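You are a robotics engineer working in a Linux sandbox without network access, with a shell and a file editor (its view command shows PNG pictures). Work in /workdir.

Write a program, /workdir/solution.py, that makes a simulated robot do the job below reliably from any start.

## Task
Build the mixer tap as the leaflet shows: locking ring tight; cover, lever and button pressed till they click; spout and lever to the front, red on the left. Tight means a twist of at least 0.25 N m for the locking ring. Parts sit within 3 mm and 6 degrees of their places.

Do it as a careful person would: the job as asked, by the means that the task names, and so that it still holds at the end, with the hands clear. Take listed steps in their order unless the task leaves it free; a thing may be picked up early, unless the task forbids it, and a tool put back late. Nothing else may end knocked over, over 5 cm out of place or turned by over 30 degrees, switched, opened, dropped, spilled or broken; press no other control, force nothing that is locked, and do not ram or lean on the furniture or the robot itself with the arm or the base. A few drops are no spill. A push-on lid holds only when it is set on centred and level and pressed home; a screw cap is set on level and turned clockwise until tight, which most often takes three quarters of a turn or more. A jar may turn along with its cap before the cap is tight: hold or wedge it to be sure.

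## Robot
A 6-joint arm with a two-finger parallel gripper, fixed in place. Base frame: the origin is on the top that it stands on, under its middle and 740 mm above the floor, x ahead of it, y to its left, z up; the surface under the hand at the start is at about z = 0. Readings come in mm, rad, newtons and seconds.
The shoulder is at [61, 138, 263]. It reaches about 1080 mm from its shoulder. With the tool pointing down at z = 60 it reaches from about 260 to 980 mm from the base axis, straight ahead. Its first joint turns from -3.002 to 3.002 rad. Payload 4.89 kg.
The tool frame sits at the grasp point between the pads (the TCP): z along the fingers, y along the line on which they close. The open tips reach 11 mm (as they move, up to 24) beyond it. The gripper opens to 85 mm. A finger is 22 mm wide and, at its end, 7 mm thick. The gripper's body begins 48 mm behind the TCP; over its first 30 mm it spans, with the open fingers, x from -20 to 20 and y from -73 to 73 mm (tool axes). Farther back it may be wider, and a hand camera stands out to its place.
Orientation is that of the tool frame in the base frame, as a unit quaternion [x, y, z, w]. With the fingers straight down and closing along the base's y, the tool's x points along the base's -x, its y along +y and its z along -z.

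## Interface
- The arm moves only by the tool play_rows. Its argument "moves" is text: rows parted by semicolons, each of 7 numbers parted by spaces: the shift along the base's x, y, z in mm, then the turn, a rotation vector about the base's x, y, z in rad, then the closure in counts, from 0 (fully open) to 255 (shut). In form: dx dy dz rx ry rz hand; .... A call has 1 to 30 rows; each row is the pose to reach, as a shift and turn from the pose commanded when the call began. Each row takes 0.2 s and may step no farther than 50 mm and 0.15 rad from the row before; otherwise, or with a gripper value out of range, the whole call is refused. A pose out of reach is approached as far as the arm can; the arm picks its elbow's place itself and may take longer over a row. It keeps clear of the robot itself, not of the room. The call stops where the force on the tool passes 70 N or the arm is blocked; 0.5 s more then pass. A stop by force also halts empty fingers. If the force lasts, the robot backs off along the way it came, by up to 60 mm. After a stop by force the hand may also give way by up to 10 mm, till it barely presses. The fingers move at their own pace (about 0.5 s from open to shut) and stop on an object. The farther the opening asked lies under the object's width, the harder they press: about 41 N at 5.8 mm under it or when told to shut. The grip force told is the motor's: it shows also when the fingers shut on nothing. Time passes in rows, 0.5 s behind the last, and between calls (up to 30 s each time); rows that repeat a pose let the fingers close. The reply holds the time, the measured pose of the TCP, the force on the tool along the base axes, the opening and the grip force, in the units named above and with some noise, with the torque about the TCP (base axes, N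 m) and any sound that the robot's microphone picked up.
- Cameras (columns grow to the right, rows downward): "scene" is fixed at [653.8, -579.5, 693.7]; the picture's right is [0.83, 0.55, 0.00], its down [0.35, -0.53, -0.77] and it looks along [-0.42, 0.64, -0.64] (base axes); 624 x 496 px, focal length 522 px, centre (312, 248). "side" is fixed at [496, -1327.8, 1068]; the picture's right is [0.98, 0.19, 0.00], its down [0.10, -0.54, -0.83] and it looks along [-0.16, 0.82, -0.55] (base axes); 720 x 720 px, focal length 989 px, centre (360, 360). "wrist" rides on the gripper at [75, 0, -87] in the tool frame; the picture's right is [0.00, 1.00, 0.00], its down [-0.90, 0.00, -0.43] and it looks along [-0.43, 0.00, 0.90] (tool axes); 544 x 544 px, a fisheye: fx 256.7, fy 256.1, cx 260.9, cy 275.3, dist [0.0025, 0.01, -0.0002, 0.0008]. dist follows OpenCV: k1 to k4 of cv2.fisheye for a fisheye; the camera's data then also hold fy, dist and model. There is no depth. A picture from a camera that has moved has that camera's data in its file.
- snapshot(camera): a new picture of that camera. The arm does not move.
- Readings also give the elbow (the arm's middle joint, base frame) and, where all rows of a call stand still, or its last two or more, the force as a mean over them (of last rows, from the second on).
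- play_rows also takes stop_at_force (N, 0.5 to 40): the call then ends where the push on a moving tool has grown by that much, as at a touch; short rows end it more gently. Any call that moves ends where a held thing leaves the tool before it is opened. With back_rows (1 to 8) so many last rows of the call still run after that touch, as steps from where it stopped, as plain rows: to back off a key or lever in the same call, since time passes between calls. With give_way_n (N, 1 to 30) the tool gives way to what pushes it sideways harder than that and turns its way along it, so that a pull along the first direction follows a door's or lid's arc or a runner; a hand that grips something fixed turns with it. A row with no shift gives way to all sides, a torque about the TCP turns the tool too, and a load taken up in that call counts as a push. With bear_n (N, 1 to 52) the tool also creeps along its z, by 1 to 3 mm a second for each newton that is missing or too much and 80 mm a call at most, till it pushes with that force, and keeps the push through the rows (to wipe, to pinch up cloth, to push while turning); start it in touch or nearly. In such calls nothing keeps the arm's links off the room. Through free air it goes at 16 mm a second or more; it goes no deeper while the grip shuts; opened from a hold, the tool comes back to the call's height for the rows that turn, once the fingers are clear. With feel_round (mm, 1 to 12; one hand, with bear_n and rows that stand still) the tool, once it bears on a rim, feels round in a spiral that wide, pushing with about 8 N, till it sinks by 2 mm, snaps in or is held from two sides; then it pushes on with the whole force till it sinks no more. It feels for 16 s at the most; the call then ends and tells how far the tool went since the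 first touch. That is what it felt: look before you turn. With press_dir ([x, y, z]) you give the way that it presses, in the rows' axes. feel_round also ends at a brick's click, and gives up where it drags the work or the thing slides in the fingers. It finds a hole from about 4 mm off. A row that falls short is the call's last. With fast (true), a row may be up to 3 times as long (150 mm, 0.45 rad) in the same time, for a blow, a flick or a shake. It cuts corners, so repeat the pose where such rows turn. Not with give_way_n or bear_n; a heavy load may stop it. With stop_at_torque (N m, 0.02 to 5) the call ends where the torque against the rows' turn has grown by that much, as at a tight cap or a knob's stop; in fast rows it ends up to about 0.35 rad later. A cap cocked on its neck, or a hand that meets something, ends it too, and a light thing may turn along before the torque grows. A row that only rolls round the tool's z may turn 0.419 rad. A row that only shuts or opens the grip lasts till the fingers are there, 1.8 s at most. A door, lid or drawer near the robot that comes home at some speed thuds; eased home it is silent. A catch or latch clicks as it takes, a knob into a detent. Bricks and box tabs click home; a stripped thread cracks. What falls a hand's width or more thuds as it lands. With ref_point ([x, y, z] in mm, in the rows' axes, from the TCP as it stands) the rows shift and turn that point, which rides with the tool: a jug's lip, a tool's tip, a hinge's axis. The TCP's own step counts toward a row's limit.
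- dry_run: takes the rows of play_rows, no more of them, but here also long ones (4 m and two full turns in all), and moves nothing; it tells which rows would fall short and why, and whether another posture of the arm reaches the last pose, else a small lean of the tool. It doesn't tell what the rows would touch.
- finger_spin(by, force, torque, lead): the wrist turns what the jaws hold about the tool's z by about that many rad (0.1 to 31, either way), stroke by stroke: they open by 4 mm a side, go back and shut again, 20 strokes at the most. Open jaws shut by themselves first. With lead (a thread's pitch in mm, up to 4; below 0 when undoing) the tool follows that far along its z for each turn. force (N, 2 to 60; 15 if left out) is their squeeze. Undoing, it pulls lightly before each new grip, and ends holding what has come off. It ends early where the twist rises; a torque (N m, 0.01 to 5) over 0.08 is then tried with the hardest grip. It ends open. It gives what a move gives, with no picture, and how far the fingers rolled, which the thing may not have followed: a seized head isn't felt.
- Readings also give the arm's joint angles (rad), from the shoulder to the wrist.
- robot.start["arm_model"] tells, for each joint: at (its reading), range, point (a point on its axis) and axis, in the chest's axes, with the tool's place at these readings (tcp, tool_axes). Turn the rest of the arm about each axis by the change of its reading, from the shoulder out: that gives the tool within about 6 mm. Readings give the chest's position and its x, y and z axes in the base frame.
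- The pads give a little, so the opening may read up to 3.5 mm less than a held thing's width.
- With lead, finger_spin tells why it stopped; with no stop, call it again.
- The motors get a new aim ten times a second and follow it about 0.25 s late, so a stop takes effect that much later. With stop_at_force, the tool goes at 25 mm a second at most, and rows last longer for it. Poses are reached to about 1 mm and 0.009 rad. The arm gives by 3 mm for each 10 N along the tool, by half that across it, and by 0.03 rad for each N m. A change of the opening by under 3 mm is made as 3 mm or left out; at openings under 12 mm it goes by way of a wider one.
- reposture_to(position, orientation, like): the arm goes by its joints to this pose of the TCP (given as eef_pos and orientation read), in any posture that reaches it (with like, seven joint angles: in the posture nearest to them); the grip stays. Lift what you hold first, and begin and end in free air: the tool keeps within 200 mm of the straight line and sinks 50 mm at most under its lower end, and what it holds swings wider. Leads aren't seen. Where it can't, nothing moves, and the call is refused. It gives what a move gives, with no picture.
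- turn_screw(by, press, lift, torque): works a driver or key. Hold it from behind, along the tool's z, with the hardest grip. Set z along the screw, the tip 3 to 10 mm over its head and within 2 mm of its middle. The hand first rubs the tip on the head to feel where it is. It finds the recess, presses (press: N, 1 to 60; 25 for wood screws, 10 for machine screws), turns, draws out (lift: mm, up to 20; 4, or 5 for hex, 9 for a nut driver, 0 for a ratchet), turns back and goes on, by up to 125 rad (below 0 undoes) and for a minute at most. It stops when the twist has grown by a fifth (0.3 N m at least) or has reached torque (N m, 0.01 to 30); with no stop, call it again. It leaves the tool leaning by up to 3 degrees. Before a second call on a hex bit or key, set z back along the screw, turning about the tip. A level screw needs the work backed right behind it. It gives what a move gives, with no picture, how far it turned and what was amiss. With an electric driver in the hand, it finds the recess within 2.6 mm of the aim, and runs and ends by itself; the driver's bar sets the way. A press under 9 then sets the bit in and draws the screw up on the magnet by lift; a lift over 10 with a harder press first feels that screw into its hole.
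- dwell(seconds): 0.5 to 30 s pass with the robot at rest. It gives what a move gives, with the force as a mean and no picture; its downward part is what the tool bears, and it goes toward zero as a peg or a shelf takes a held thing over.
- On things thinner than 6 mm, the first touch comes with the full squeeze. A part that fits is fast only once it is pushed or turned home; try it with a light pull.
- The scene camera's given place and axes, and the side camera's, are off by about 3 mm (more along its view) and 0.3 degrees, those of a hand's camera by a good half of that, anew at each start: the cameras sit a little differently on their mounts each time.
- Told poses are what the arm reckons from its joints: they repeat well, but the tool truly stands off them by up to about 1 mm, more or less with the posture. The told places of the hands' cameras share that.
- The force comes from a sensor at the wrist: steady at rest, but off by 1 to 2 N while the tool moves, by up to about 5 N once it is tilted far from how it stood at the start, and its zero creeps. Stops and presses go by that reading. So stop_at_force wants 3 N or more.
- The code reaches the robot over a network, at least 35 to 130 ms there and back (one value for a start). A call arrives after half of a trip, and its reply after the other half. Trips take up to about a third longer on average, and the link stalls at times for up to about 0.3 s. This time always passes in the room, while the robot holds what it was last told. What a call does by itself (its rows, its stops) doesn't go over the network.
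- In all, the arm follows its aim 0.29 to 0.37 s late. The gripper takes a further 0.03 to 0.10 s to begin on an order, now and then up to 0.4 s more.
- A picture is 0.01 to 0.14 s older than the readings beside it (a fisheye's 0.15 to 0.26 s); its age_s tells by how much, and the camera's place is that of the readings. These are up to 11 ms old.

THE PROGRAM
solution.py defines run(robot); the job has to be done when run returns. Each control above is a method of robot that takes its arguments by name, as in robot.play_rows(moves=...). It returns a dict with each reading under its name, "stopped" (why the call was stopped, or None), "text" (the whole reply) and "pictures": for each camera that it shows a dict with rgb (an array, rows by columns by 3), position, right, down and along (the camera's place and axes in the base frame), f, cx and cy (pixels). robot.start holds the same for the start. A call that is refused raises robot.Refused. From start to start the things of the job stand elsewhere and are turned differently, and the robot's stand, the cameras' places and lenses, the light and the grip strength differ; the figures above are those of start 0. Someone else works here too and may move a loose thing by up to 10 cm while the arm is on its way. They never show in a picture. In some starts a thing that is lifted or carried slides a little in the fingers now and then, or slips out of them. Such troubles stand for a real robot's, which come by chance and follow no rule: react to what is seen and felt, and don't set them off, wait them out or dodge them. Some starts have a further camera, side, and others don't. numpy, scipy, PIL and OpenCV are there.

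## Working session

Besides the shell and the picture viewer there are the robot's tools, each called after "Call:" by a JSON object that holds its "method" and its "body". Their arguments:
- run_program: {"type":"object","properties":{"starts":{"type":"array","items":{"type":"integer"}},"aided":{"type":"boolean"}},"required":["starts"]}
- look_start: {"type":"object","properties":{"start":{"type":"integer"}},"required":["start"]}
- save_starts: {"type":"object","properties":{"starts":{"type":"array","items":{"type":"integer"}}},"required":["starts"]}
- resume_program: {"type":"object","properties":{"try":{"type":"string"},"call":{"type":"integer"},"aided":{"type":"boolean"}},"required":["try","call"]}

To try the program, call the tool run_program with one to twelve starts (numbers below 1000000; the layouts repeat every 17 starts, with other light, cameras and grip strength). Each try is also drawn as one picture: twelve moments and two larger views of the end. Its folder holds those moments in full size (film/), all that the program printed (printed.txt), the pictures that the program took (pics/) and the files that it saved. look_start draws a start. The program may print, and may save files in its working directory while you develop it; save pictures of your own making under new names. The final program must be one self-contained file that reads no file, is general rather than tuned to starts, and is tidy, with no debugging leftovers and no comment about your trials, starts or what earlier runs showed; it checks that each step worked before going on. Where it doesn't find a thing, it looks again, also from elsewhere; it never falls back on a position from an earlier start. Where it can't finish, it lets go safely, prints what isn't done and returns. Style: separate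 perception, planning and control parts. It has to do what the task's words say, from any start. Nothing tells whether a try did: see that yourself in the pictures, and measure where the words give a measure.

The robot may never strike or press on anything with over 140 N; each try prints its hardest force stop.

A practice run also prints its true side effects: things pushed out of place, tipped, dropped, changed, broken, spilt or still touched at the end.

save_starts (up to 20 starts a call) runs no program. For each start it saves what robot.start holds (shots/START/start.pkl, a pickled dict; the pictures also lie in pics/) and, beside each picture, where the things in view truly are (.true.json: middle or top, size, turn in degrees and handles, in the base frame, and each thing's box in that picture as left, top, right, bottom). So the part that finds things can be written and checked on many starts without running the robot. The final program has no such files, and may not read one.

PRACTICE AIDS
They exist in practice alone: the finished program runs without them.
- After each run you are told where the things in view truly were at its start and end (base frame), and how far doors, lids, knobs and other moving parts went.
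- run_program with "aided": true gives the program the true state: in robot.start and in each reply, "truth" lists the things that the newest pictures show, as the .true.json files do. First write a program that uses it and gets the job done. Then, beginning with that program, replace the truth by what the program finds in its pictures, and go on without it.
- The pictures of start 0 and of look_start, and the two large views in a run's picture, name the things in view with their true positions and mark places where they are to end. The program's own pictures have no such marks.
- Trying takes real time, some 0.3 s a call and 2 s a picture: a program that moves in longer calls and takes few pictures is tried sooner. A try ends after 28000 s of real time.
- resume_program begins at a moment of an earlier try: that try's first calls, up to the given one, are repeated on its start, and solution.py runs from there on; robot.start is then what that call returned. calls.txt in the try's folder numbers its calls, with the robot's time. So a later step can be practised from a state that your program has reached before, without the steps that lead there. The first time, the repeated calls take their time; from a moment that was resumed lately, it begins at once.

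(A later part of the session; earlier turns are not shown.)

View /tmp/s168.png

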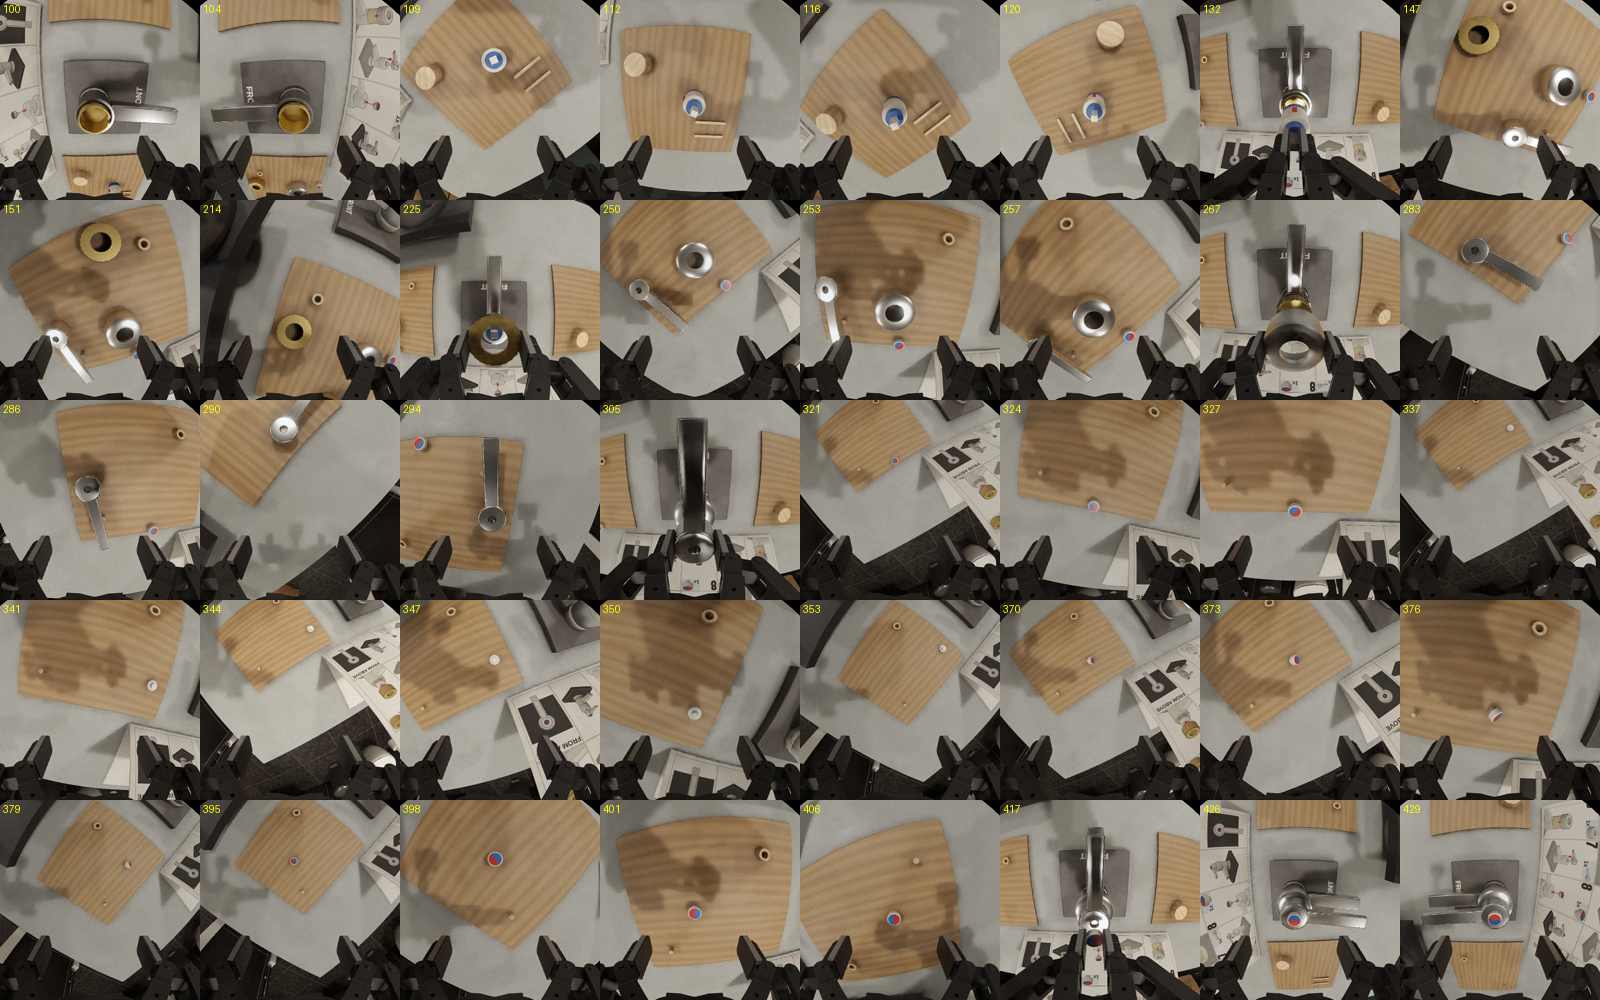

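View /tmp/s174.png

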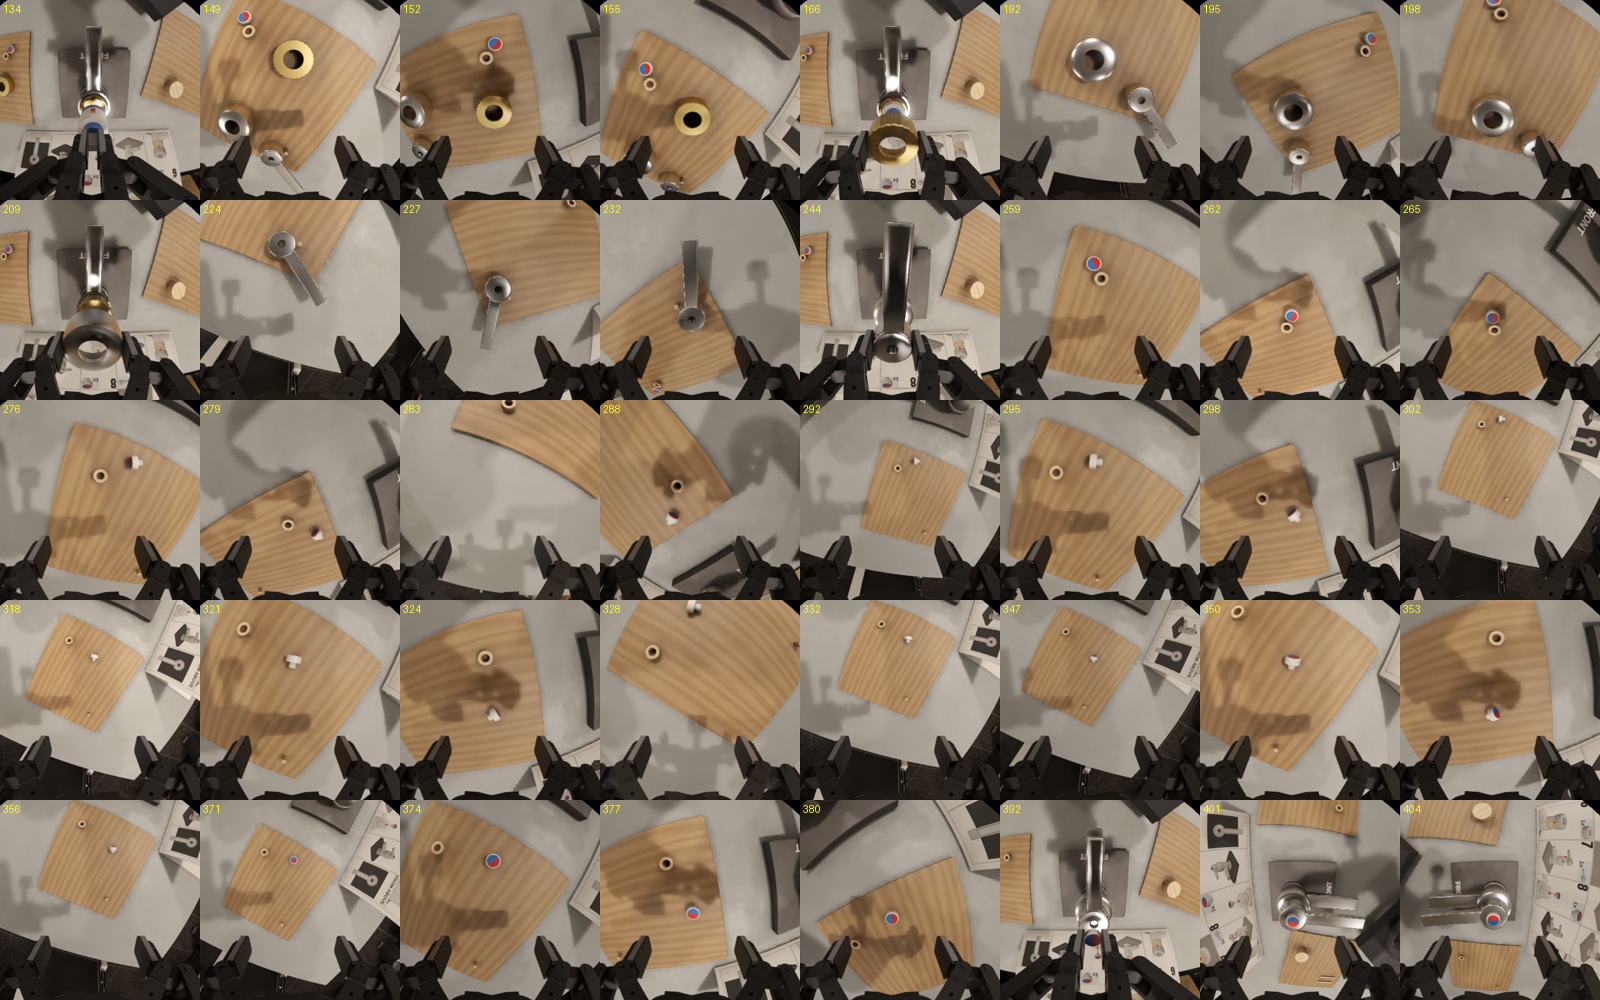

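View /tmp/s169.png

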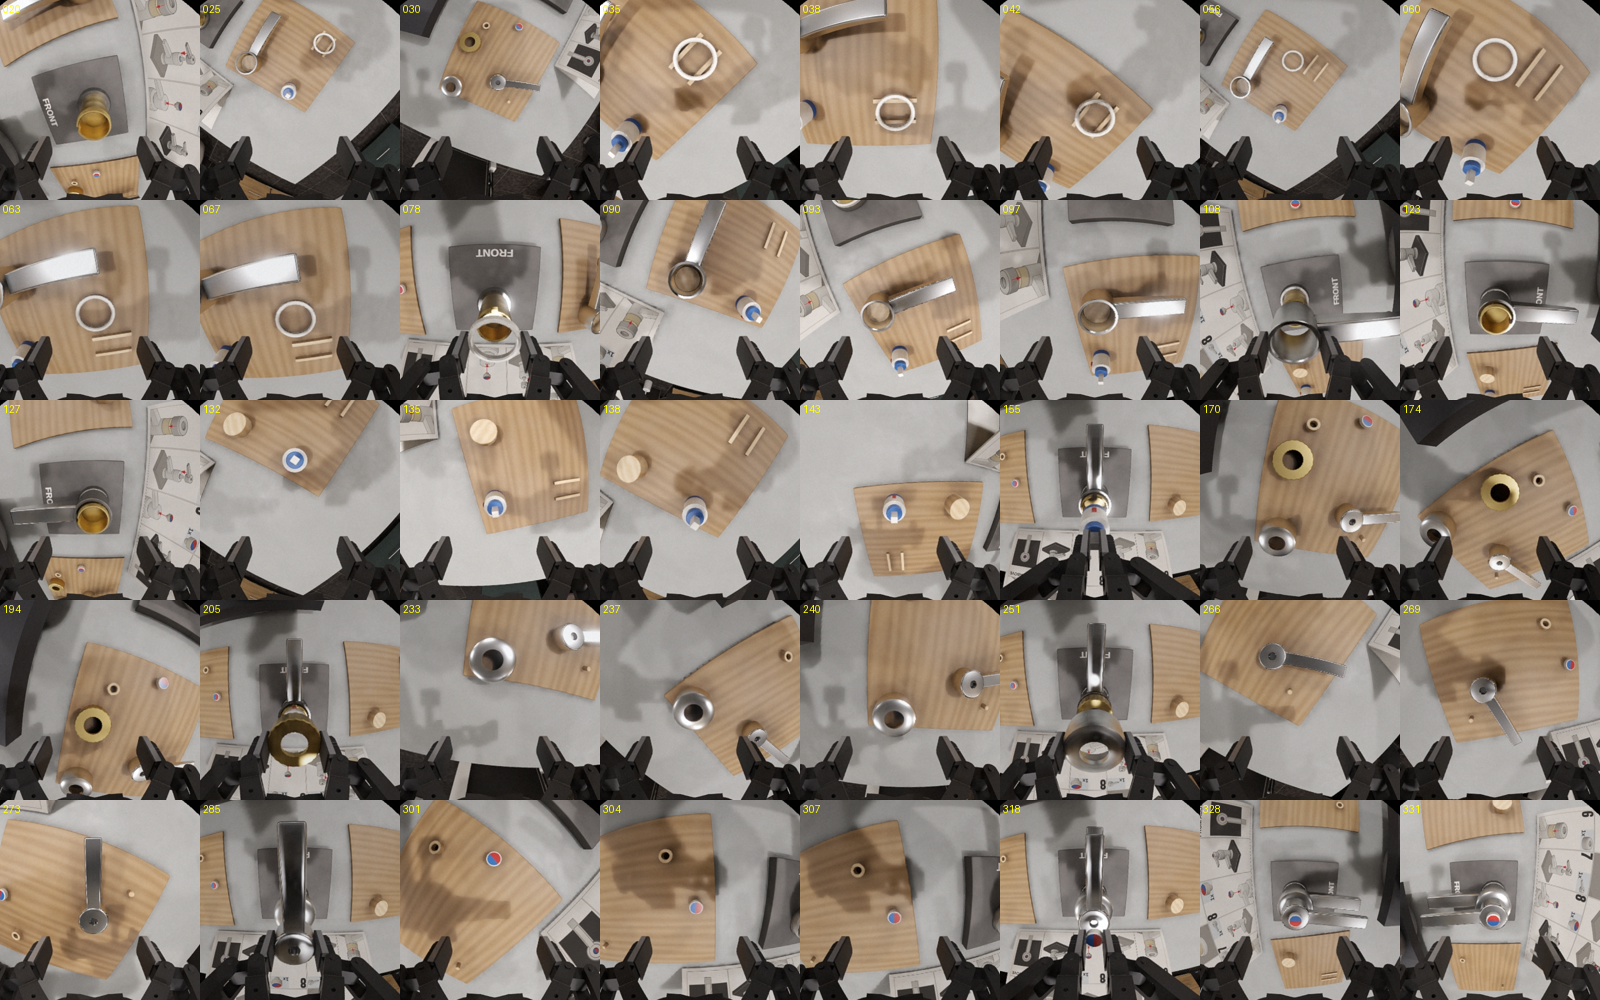

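View /tmp/s179.png

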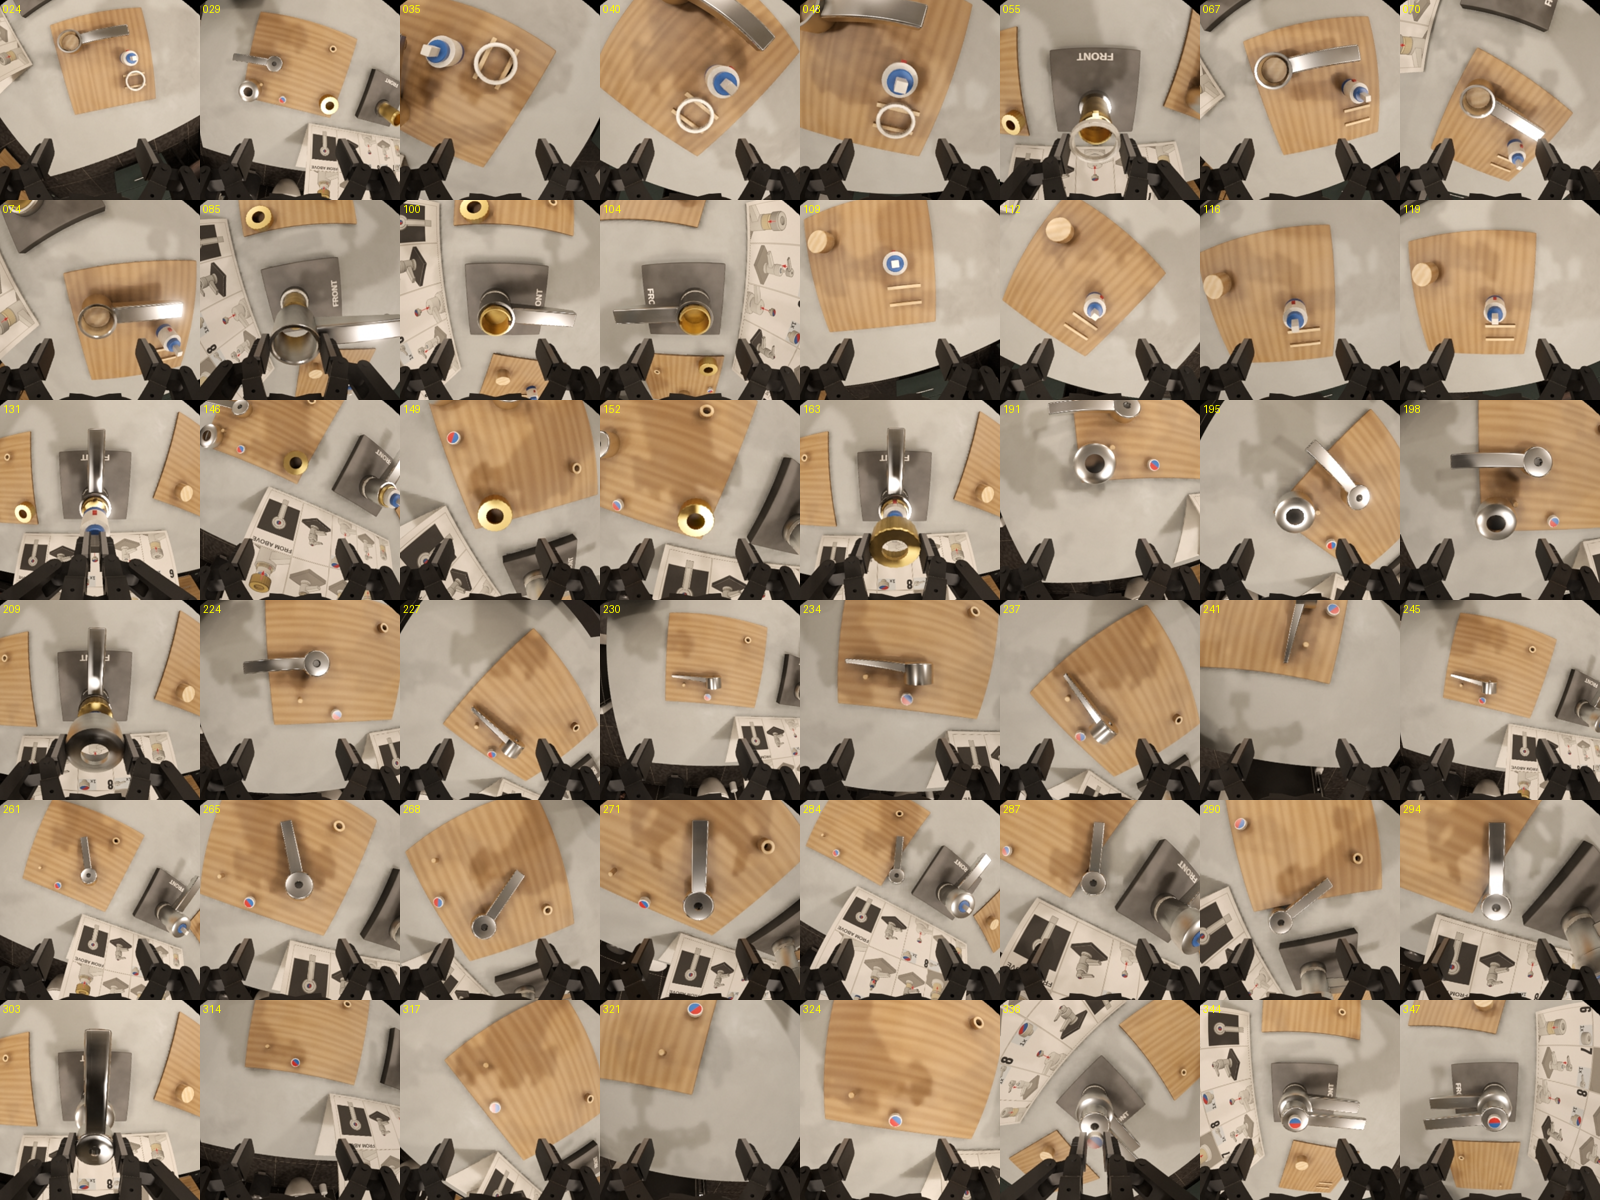

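```bash
cd /workdir; for s in $(seq 168 179); do echo -n "$s:$(ls runs/070_start$s/pics/*wrist.png | wc -l) "; done; echo; sed -n 1,470p solution.py
```

```text
168:57 169:46 170:52 171:43 172:46 173:51 174:64 175:47 176:45 177:42 178:44 179:55 
"""Builds the mixer tap: slip ring, spout, cartridge, locking ring, cover, lever, button.

The file has four parts: the shapes of the things, perception (pictures to poses),
planning (poses to routes and grasps) and control (the arm, and the job's steps).
Lengths are in mm, angles in rad. A pose is a 4 x 4 matrix in the base frame.
"""
from dataclasses import dataclass, field, replace
from itertools import product
from statistics import median_low

import cv2
import numpy as np
from scipy.ndimage import maximum_filter
from scipy.spatial.transform import Rotation

UP = np.array([0.0, 0.0, 1.0])
DEG = np.pi / 180


def wrap(angle):
    return (angle + np.pi) % (2 * np.pi) - np.pi


def turn(vector):
    return Rotation.from_rotvec(vector).as_matrix()


def turn_between(start, end):
    """Rotation vector, in base axes, that takes one pose's axes to another's."""
    return Rotation.from_matrix(end[:3, :3] @ start[:3, :3].T).as_rotvec()


def pose_of(place=(0, 0, 0), axes=np.eye(3)):
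    pose = np.eye(4)
    pose[:3, :3], pose[:3, 3] = axes, place
    return pose


def upright(place, yaw=0.0):
    return pose_of(place, turn(UP * yaw))


def shifted(pose, shift):
    return pose_of(pose[:3, 3] + shift, pose[:3, :3])


def at_height(pose, z, along=UP):
    return shifted(pose, along * (z - pose[2, 3]) / along[2])


def nudge(change, pivot=(0, 0, 0)):
    """A small motion, three shifts and three turns about the pivot, as a pose."""
    axes = turn(change[3:6])
    return pose_of(change[:3] + pivot - axes @ pivot, axes)


def apply(pose, points):
    return np.asarray(points, float) @ pose[:3, :3].T + pose[:3, 3]


def lowest(pose, points):
    return apply(pose, points)[:, 2].min()


def heading(pose):
    return np.arctan2(pose[1, 0], pose[0, 0])


def tilt_of(pose):
    return np.arccos(np.clip(pose[2, 2], -1, 1))


def unit(angle):
    return np.array([np.cos(angle), np.sin(angle), 0.0])


def tool_pose(place, yaw, lean=0.0):
    """Fingers down, tool x towards yaw, then leant about the line on which they close."""
    return pose_of(place, turn(UP * yaw) @ np.diag([1.0, -1.0, -1.0]) @ turn([0, lean, 0]))


def tip_reach(opening):
    """How far the fingertips stand beyond the TCP at this opening."""
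    return 24.3 - 57 * (1 - np.sqrt(1 - (opening / 114 - 0.098) ** 2))


# ------------------------------------------------------------------ the shapes of the things
# A thing's own frame has its origin on its axis, at its underside; x points to its front.
# A feature is a row of ten numbers: place, tangent, the side from which it shows (or zeros),
# and how far it lies beside that place as seen from the camera (for a cylinder's outline).

NEAR, FAR = 1, -1
BOARD_TOP, PLATE_TOP = 8.0, 20.0
GROUNDS = (BOARD_TOP, 0.0, PLATE_TOP)
FALLEN = 43 * DEG  # the tilt from which a part counts as fallen over


def arc(radius, z, count=24, side=0, start=0.0, end=2 * np.pi, face=0):
    """Features on a circle; side keeps them to its half NEAR the camera or FAR from it, face to one end."""
    angle = start + (end - start) * (np.arange(count) + 0.5) / count
    out = np.stack([np.cos(angle), np.sin(angle), 0 * angle], axis=1)
    return np.column_stack([radius * out + z * UP, np.cross(UP, out), side * out + face * UP, 0 * angle])


def line(start, end, count=12, side=(0, 0, 0), beside=0.0):
    start, along = np.array(start, float), np.subtract(end, start)
    points = start + (np.arange(count)[:, None] + 0.5) / count * along
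    return np.hstack([points, np.tile([*along / np.linalg.norm(along), *side, beside], (count, 1))])


def outline(corners, count):
    return np.vstack([line(a, b, count) for a, b in zip(corners, corners[1:] + corners[:1])])


def square(half, z, count):
    return outline([(half, half, z), (-half, half, z), (-half, -half, z), (half, -half, z)], count)


def bar_face(root, tip):
    """The edges of the top or underside of a bar along x; root and tip are (x, half width, z)."""
    mirror = np.array([1, -1, 1])
    return np.vstack([line(root, tip, 20), line(root * mirror, tip * mirror, 20), line(tip, tip * mirror, 4)])


def bar_sides(half_width, *lines):
    """Lines, each from one (x, z) to another, on both side faces of a bar."""
    return np.vstack([line((x0, side * half_width, z0), (x1, side * half_width, z1), 16, (0, side, 0))
                      for (x0, z0), (x1, z1) in lines for side in (-1, 1)])


def drum(radius, bottom, top, count=8):
    """A cylinder seen from the side."""
    return np.vstack([arc(radius, z, 24, NEAR) for z in (bottom, top)]
                     + [line(UP * bottom, UP * top, count, beside=side * radius) for side in (-1, 1)])


def crest(radius, *heights):
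    """The upper side of a cylinder that lies: lower down, metal mirrors the ground and is lost against it."""
    return np.vstack([arc(radius, z, 16, NEAR, np.pi - 0.8, np.pi + 0.8) for z in heights])


def resting(z, pitch=0.0, roll=0.0):
    """A way to lie: the origin's height over the ground, and the turns to the front and side in degrees."""
    return pose_of(UP * z, turn([0, pitch * DEG, 0]) @ turn([roll * DEG, 0, 0]))


@dataclass(eq=False)
class Shape:
    """A thing and how it looks: its rims and colours, and the marks that show its heading."""
    name: str
    profile: list               # corners (radius, z) of the round part
    rims: np.ndarray
    colours: list
    marks: np.ndarray = None
    mark_colours: list = ()
    rests: list = (resting(0),)
    bar_tip: tuple = None       # x, half width, z
    focus: tuple = None         # the middle of what shows, if that isn't the top
    hole: np.ndarray = None     # the rim of the hole in its top, if nothing else tells its ends apart
    in_hand: "Shape" = None     # how it looks in the hand, if the fingers hide its top
    on_post: "Shape" = None     # how it looks on the tap, if the post hides much of it
    fallen: list = field(default_factory=list)  # how it looks on its side or upside down

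    @property
    def radius(self):
        return max(radius for radius, _ in self.profile)

    @property
    def height(self):
        return self.profile[-1][1]

    @property
    def looks(self):
        return [self, *self.fallen]

    @property
    def keyed(self):
        return self.marks is not None

    @property
    def edges(self):
        return np.vstack([self.rims, self.marks]) if self.keyed else self.rims

    def middle(self, pose):
        return pose[..., :3, 3] + pose[..., :3, :3] @ (self.focus or UP * self.height)

    def other_look(self, focus, rests, rims, colours, marks=None):
        return replace(self, focus=focus, rests=rests, rims=np.vstack(rims), colours=colours,
                       marks=marks, mark_colours=(), fallen=[])


def hull(shape):
    """Points on the outside of a part."""
    features = [arc(radius, z, 16) for radius, z in shape.profile]
    if shape.bar_tip:
        length, half_width, z = shape.bar_tip
        features += [line((shape.radius, y, 0.6 * z), (length + 5, y, z), 9) for y in (-half_width, half_width)]
    return np.vstack(features)[:, :3]


def leans(shape):
    """Ways in which a part may lean on something and still look much as it does at rest."""
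    angles = [angle for angle in (18, 36, 52, 70, 110) if abs(angle * DEG - tilt_of(shape.rests[0])) < 40 * DEG]
    turns = product((6, 24), angles + [-angle for angle in angles]) if shape.bar_tip else product(angles, [0])
    poses = [resting(0, pitch, roll) for pitch, roll in turns]
    return [shifted(pose, -UP * lowest(pose, hull(shape))) for pose in poses]


PLATE_CORNERS = [(100, 75, PLATE_TOP), (-55, 75, PLATE_TOP), (-55, -75, PLATE_TOP), (100, -75, PLATE_TOP)]
PLATE = Shape(
    "base plate", [(0, PLATE_TOP)],
    rims=outline(PLATE_CORNERS, 30),
    colours=[("dark", outline([np.multiply(corner, (0.92, 0.92, 1)) for corner in PLATE_CORNERS], 5))])
BODY = Shape(
    "tap body", [(20.4, 105)],
    rims=arc(20.4, 105, 24, start=0.3, end=2 * np.pi - 0.3),
    colours=[("brass", arc(15, 100, 12))],
    marks=PLATE.rims,
    mark_colours=PLATE.colours)
SLIP_RING = Shape(
    "slip ring", [(26.2, 0), (26.2, 8)],
    rims=np.vstack([arc(26.2, 8, 32, FAR), arc(25.8, 0, 32, NEAR), arc(21.8, 8, 32, NEAR), arc(22.2, 0, 32, FAR)]),
    colours=[("white", arc(24, 8))],
    rests=[resting(7), resting(0)])
SPOUT = Shape(
    "spout", [(26, 0), (26, 52)],
    rims=np.vstack([arc(26, 52, 32), arc(22.8, 52, 32)]),
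    colours=[],
    marks=bar_face((32, 11.8, 38.7), (126.8, 11.7, 55)),
    mark_colours=[("grey", line((35, 0, 39), (120, 0, 54)))],
    rests=[resting(1.3, 3), resting(10, 23), resting(46, 36)],  # round its peg, off it, on top of it
    bar_tip=(127, 12, 55))
CARTRIDGE = Shape(
    "cartridge", [(17.5, 0), (17.5, 42.4), (6, 72)],
    rims=np.vstack([arc(17.55, 42.4, 32), arc(11.85, 51, side=FAR), arc(11.7, 42.4, side=NEAR)]),
    colours=[("blue", arc(9.5, 51, 12)), ("white", np.vstack([arc(16, 42.4, 12), arc(2, 72, 4)]))],
    marks=square(4.42, 72, 5))
LUG = np.vstack([line((19, -2, z), (19, 2, z), 3) for z in (24, 27, 30)])
LOCKING_RING = Shape(
    "locking ring", [(24.5, 0), (24.5, 25)],
    rims=np.vstack([arc(23.95, 25, 40), arc(12.15, 25, 32)]),
    colours=[("brass", arc(18, 25))],
    hole=arc(12.15, 25, 32))
COVER = Shape(
    "cover", [(28.5, 0), (28.5, 30)],
    rims=np.vstack([arc(27.5, 28.2, 32), arc(12.6, 30, 32)]),
    colours=[("grey", np.vstack([arc(16, 30, 12), arc(22, 29.5, 12)]))],
    hole=arc(12.6, 30, 32))
LEVER = Shape(
    "lever", [(20, 0), (20, 28)],
    rims=np.vstack([arc(18.35, 26.2, 32, start=0.5, end=2 * np.pi - 0.5), arc(5.3, 28, 12)]),
    colours=[("grey", arc(12, 28, 12))],
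    marks=bar_face((24, 7.8, 28), (97.8, 7.7, 42.3)),
    mark_colours=[("grey", line((28, 0, 28.5), (92, 0, 41)))],
    rests=[resting(0), resting(8, 24)],
    bar_tip=(98, 8, 43))
BUTTON = Shape(
    "button", [(4.3, 0), (9, 6.3), (9, 15)],
    rims=np.vstack([arc(7.35, 15, 32), arc(9.05, 14.65, side=FAR)]),
    colours=[("painted", arc(4.5, 15, 12))],
    marks=line((-6.5, 0, 15), (6.5, 0, 15)),
    mark_colours=[("red", arc(4.5, 15, 6, start=-2.7, end=-0.4)), ("blue", arc(4.5, 15, 6, start=0.4, end=2.7))])

SLIP_RING.on_post = SLIP_RING.other_look(
    None, [], [arc(25.8, 0, 48, NEAR), arc(21.8, 8, 48, NEAR)], [("white", arc(24, 8, 32, NEAR))])
CARTRIDGE.in_hand = CARTRIDGE.other_look(
    (0, 0, 36), [],
    [arc(radius, z, 48, NEAR) for radius, z in ((16.75, 0), (17.4, 10.5), (17.55, 42.4), (11.7, 42.4))],
    [("blue", np.vstack([arc(17, 5, 24, NEAR), arc(11.7, 46, 24, NEAR)])), ("grey", arc(17.5, 36, 24, NEAR))])
SPOUT.fallen = [
    SPOUT.other_look(
        (50, 0, 33), [resting(26, 6.3, 90), resting(26, 6.3, -90)],
        [bar_sides(12, ((25, 37.5), (127, 55)), ((25, 16), (127, 45)))],
        [("grey", bar_sides(12, ((30, 28), (122, 49))))], drum(26, 0, 52, 4))]
CARTRIDGE.fallen = [CARTRIDGE.other_look(
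    (0, 0, 32), [resting(17.5, 90)],
    [drum(17.5, 10.5, 42.4), drum(17, 0, 10.5, 3), drum(11.7, 42.4, 51, 3)],
    CARTRIDGE.in_hand.colours)]
LOCKING_RING.fallen = [
    LOCKING_RING.other_look(
        (0, 0, 12.5), [resting(24.5, 90)],
        [crest(24.5, 0, 25), drum(24.5, 0, 25)[::2], arc(12.15, 25, 16, face=1), arc(21.5, 0, 16, face=-1)],
        [("brass", crest(24.5, 5, 20))]),
    LOCKING_RING.other_look(
        (0, 0, 0), [resting(25, 180)], [arc(24.2, 0, 40), arc(21.5, 0, 32)], [("brass", arc(23, 0))])]
COVER.fallen = [
    COVER.other_look(
        (0, 0, 14), [resting(28.5, 90)],
        [crest(28.5, 0, 27.5), drum(28.5, 0, 27.5)[::3], arc(12.6, 30, 16, face=1)],
        [("grey", crest(28.5, 5, 22)), ("gleam", crest(28.5, 14)[4:12])]),
    COVER.other_look(
        (0, 0, 0), [resting(30, 180)], [arc(28.5, 0, 40), arc(26, 0, 32)], [("grey", arc(27.3, 0))])]
LEVER.fallen = [
    LEVER.other_look(
        (40, 0, 24), [resting(20, 6.9, 90), resting(20, 6.9, -90)],
        [bar_sides(8, ((20, 27.6), (99, 43.2)), ((20, 17.1), (99, 38.2)))],
        [("grey", bar_sides(8, ((24, 23.3), (95, 39.5))))], drum(20, 0, 27, 4)),
    LEVER.other_look(
        (0, 0, 0), [resting(30.1, 187.4)], [arc(20, 0, 32), square(4.6, 0, 3)],
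        [("grey", arc(13, 0, 12))], bar_face((28, 7.8, 19.2), (99, 7.7, 38.2)))]
BUTTON.fallen = [
    BUTTON.other_look(
        (0, 0, 9), [resting(3.5, 53), resting(6.7, 73), resting(9, 90)],
        [drum(9, 6.3, 14.7, 5), drum(4.3, 0, 3, 3)[:24], arc(7.35, 15, face=1)],
        [("white", arc(9, 11, 24, NEAR)), ("painted", arc(4.5, 15, 12, face=1))]),
    BUTTON.other_look(
        (0, 0, 7), [resting(15, 180)], [arc(9, 7, 32), arc(4.3, 0, 12)],
        [("white", arc(7, 7, 12)), ("white", arc(1.5, 0, 6))])]


# ------------------------------------------------------------------ perception: pictures

def ramp(value, low, high):
    return np.clip((value - low) / (high - low), 0, 1)


def balanced(rgb):
    """The picture scaled so that the worktop, the commonest light grey in it, reads 1."""
    image = rgb.astype(np.float32)
    pixels = image[::3, ::3].reshape(-1, 3)
    value = pixels.max(axis=1)
    light = pixels[value >= 0.6 * np.percentile(value, 90)]
    tint = np.ptp(light, axis=1) / (light.max(axis=1) + 1)
    grey = light[tint <= max(0.2, np.percentile(tint, 15) + 0.07)]
    return image / np.maximum(np.median(grey, axis=0), 1)


def colour_maps(image):
    red, green, blue = np.moveaxis(image, 2, 0)
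    value = image.max(axis=2) + 0.05
    grey = ramp(np.ptp(image, axis=2) / value, 0.36, 0.16)
    maps = {
        "grey": grey,
        "white": grey * ramp(value, 0.65, 0.95),
        "dark": grey * ramp(value, 0.95, 0.8),
        "brass": np.maximum(ramp((2 * green - red - blue) / value, 0.06, 0.16), 0.8 * ramp(value, 1.3, 1.45)),
        "blue": ramp((blue - red) / value, 0.03, 0.15),
        "red": ramp(np.minimum(red - green, red + blue - 2 * green) / value, 0.06, 0.2),
        "gleam": ramp(cv2.dilate(value, np.ones((25, 25))), 1.15, 1.4),
    }
    maps["painted"] = np.maximum(maps["red"], maps["blue"])
    return maps


def edge_map(image):
    """Per pixel, the direction of the edge there as a doubled angle; its length tells how clear it is."""
    dx, dy = (cv2.Sobel(image, cv2.CV_32F, *order) / 8 for order in ((1, 0), (0, 1)))
    xx, yy, xy = (cv2.GaussianBlur((a * b).sum(axis=2), (0, 0), 0.6) for a, b in ((dx, dx), (dy, dy), (dx, dy)))
    faint = 0.015 + 0.045 * image.max(axis=2)
    return np.dstack([yy - xx, -2 * xy]) / (xx + yy + faint ** 2)[..., None]


def sample(image, pixels, how=cv2.INTER_LINEAR):
    """The image's values at a table of (column, row) places."""
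    pixels = np.asarray(pixels, np.float32)
    return np.concatenate([cv2.remap(image, pixels[k:k + 30000], None, how) for k in range(0, len(pixels), 30000)])


class View:
    """A picture with its camera; mount is the correction of the camera's told place."""

    def __init__(self, picture, mount=np.eye(4)):
        axes = np.array([picture["right"], picture["down"], picture["along"]], float).T
        self.told = pose_of(picture["position"], Rotation.from_matrix(axes).as_matrix())
        self.pose = self.told @ mount
        self.focal = np.array([picture["f"], picture.get("fy", picture["f"])], np.float32)
        self.centre = np.array([picture["cx"], picture["cy"]], np.float32)
        self.fisheye = [float(k) for k in picture["dist"]] if picture.get("model") == "fisheye" else None
        self.image = cv2.GaussianBlur(balanced(np.asarray(picture["rgb"])), (0, 0), 0.6)
        self.colours = colour_maps(self.image)
        self.edges = edge_map(self.image)

    def project(self, points, camera=None):
        camera = (self.pose if camera is None else camera).astype(points.dtype)
        local = (points - camera[:3, 3]) @ camera[:3, :3]
        if self.fisheye is None:
            scale = 1 / np.maximum(local[..., 2], 1)
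        else:
            off_axis = np.hypot(local[..., 0], local[..., 1]) + 1e-6
            angle = np.arctan2(off_axis, local[..., 2])
            scale = angle * np.polyval(np.array(self.fisheye[::-1] + [1], points.dtype), angle * angle) / off_axis
        return local[..., :2] * scale[..., None] * self.focal + self.centre

    def facing(self, poses, features):
        """Places and tangents of a shape's features for each of a stack of poses, and whether they show."""
        poses, features = np.asarray(poses, np.float32), features.astype(np.float32)
        axes = poses[:, :3, :3].transpose(0, 2, 1)
        points, tangents = features[:, :3] @ axes + poses[:, None, :3, 3], features[:, 3:6] @ axes
        sight = self.pose[:3, 3].astype(np.float32) - points
        round_ = np.flatnonzero(features[:, 9])
        across = np.cross(tangents[:, round_], sight[:, round_])
        points[:, round_] += across * (features[round_, 9] / np.linalg.norm(across, axis=2))[..., None]
        return points, tangents, np.einsum("...i,...i", sight, features[:, 6:9] @ axes) >= 0

    def trace(self, points, tangents):
        """Where edge points lie in the picture, and which way the edge runs there."""
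        pixels = self.project(points)
        along = self.project(points + tangents / 2) - pixels
        return pixels, along / (np.hypot(along[..., 0], along[..., 1])[..., None] + 1e-9)

    def colour_at(self, name, poses, patch):
        """For each pose, how much of the patch has this colour; a patch that doesn't show counts as all."""
        points, _, shows = self.facing(poses, patch)
        seen = sample(self.colours[name], self.project(points)) * shows
        return (seen.sum(axis=1) + 1e-6) / (shows.sum(axis=1) + 1e-6)

    def pixel_size(self, place):
        return np.linalg.norm(place - self.pose[:3, 3]) / self.focal[0]


# ------------------------------------------------------------------ perception: finding shapes

def edge_match(view, poses, edges):
    points, tangents, shows = view.facing(poses, edges)
    pixels, along = view.trace(points, tangents)
    seen, x, y = sample(view.edges, pixels), along[..., 0], along[..., 1]
    agreement = (seen[..., 0] * (x * x - y * y) + seen[..., 1] * 2 * x * y) * shows
    return np.maximum(agreement.sum(axis=1) / (shows.sum(axis=1) + 1e-6), 0)


def colour_match(view, poses, colours):
    match = np.ones(len(poses))
    for name, patch in colours:
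        match *= 0.1 + 0.9 * view.colour_at(name, poses, patch)
    return match ** (1 / max(len(colours), 1))


def rim_match(view, shape, poses):
    return edge_match(view, poses, shape.rims) * colour_match(view, poses, shape.colours)


def match(view, shape, poses):
    """From 0 to 1, how well the picture shows the shape at each pose."""
    score = rim_match(view, shape, poses)
    if shape.keyed:
        score = np.sqrt(score * edge_match(view, poses, shape.marks) * colour_match(view, poses, shape.mark_colours))
    return score


def spun(shape, pose, turns):
    """The pose turned by each angle about the vertical through the shape's middle."""
    return np.array([nudge(np.r_[0, 0, 0, UP * angle], shape.middle(pose)) @ pose for angle in turns])


def rolled(pose, turns):
    """The pose turned by each angle about its own axis."""
    return pose @ np.array([upright((0, 0, 0), angle) for angle in turns])


def best_turn(view, shape, pose):
    poses = spun(shape, pose, np.arange(0, 360, 2) * DEG)
    return poses[match(view, shape, poses).argmax()]


def candidates(view, shape, guess, span, turns=(0.0,), count=12):
    """The likeliest poses that lie as the guess does, within span of it; best first."""
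    step = 2 * view.pixel_size(shape.middle(guess))
    offsets = np.arange(-span, span + step, step)
    shifts = np.stack(np.meshgrid(offsets, offsets, [0.0]), axis=-1).reshape(-1, 3)
    poses, scores = np.tile(guess, (len(shifts), 1, 1)), np.zeros(len(shifts))
    for turned in spun(shape, guess, turns):
        spread = np.tile(turned.astype(np.float32), (len(shifts), 1, 1))
        spread[:, :3, 3] += shifts
        showing = shape.rims[view.facing([turned], shape.rims)[2][0]]
        rough = edge_match(view, spread, showing[::len(showing) // 14 + 1])
        likely = np.argsort(-rough)[:len(rough) // 25 + 50]
        score = rim_match(view, shape, spread[likely])
        better = likely[score > scores[likely]]
        poses[better], scores[likely] = spread[better], np.maximum(score, scores[likely])
    peaks = np.flatnonzero(scores == maximum_filter(scores.reshape(len(offsets), -1), 5).ravel())
```

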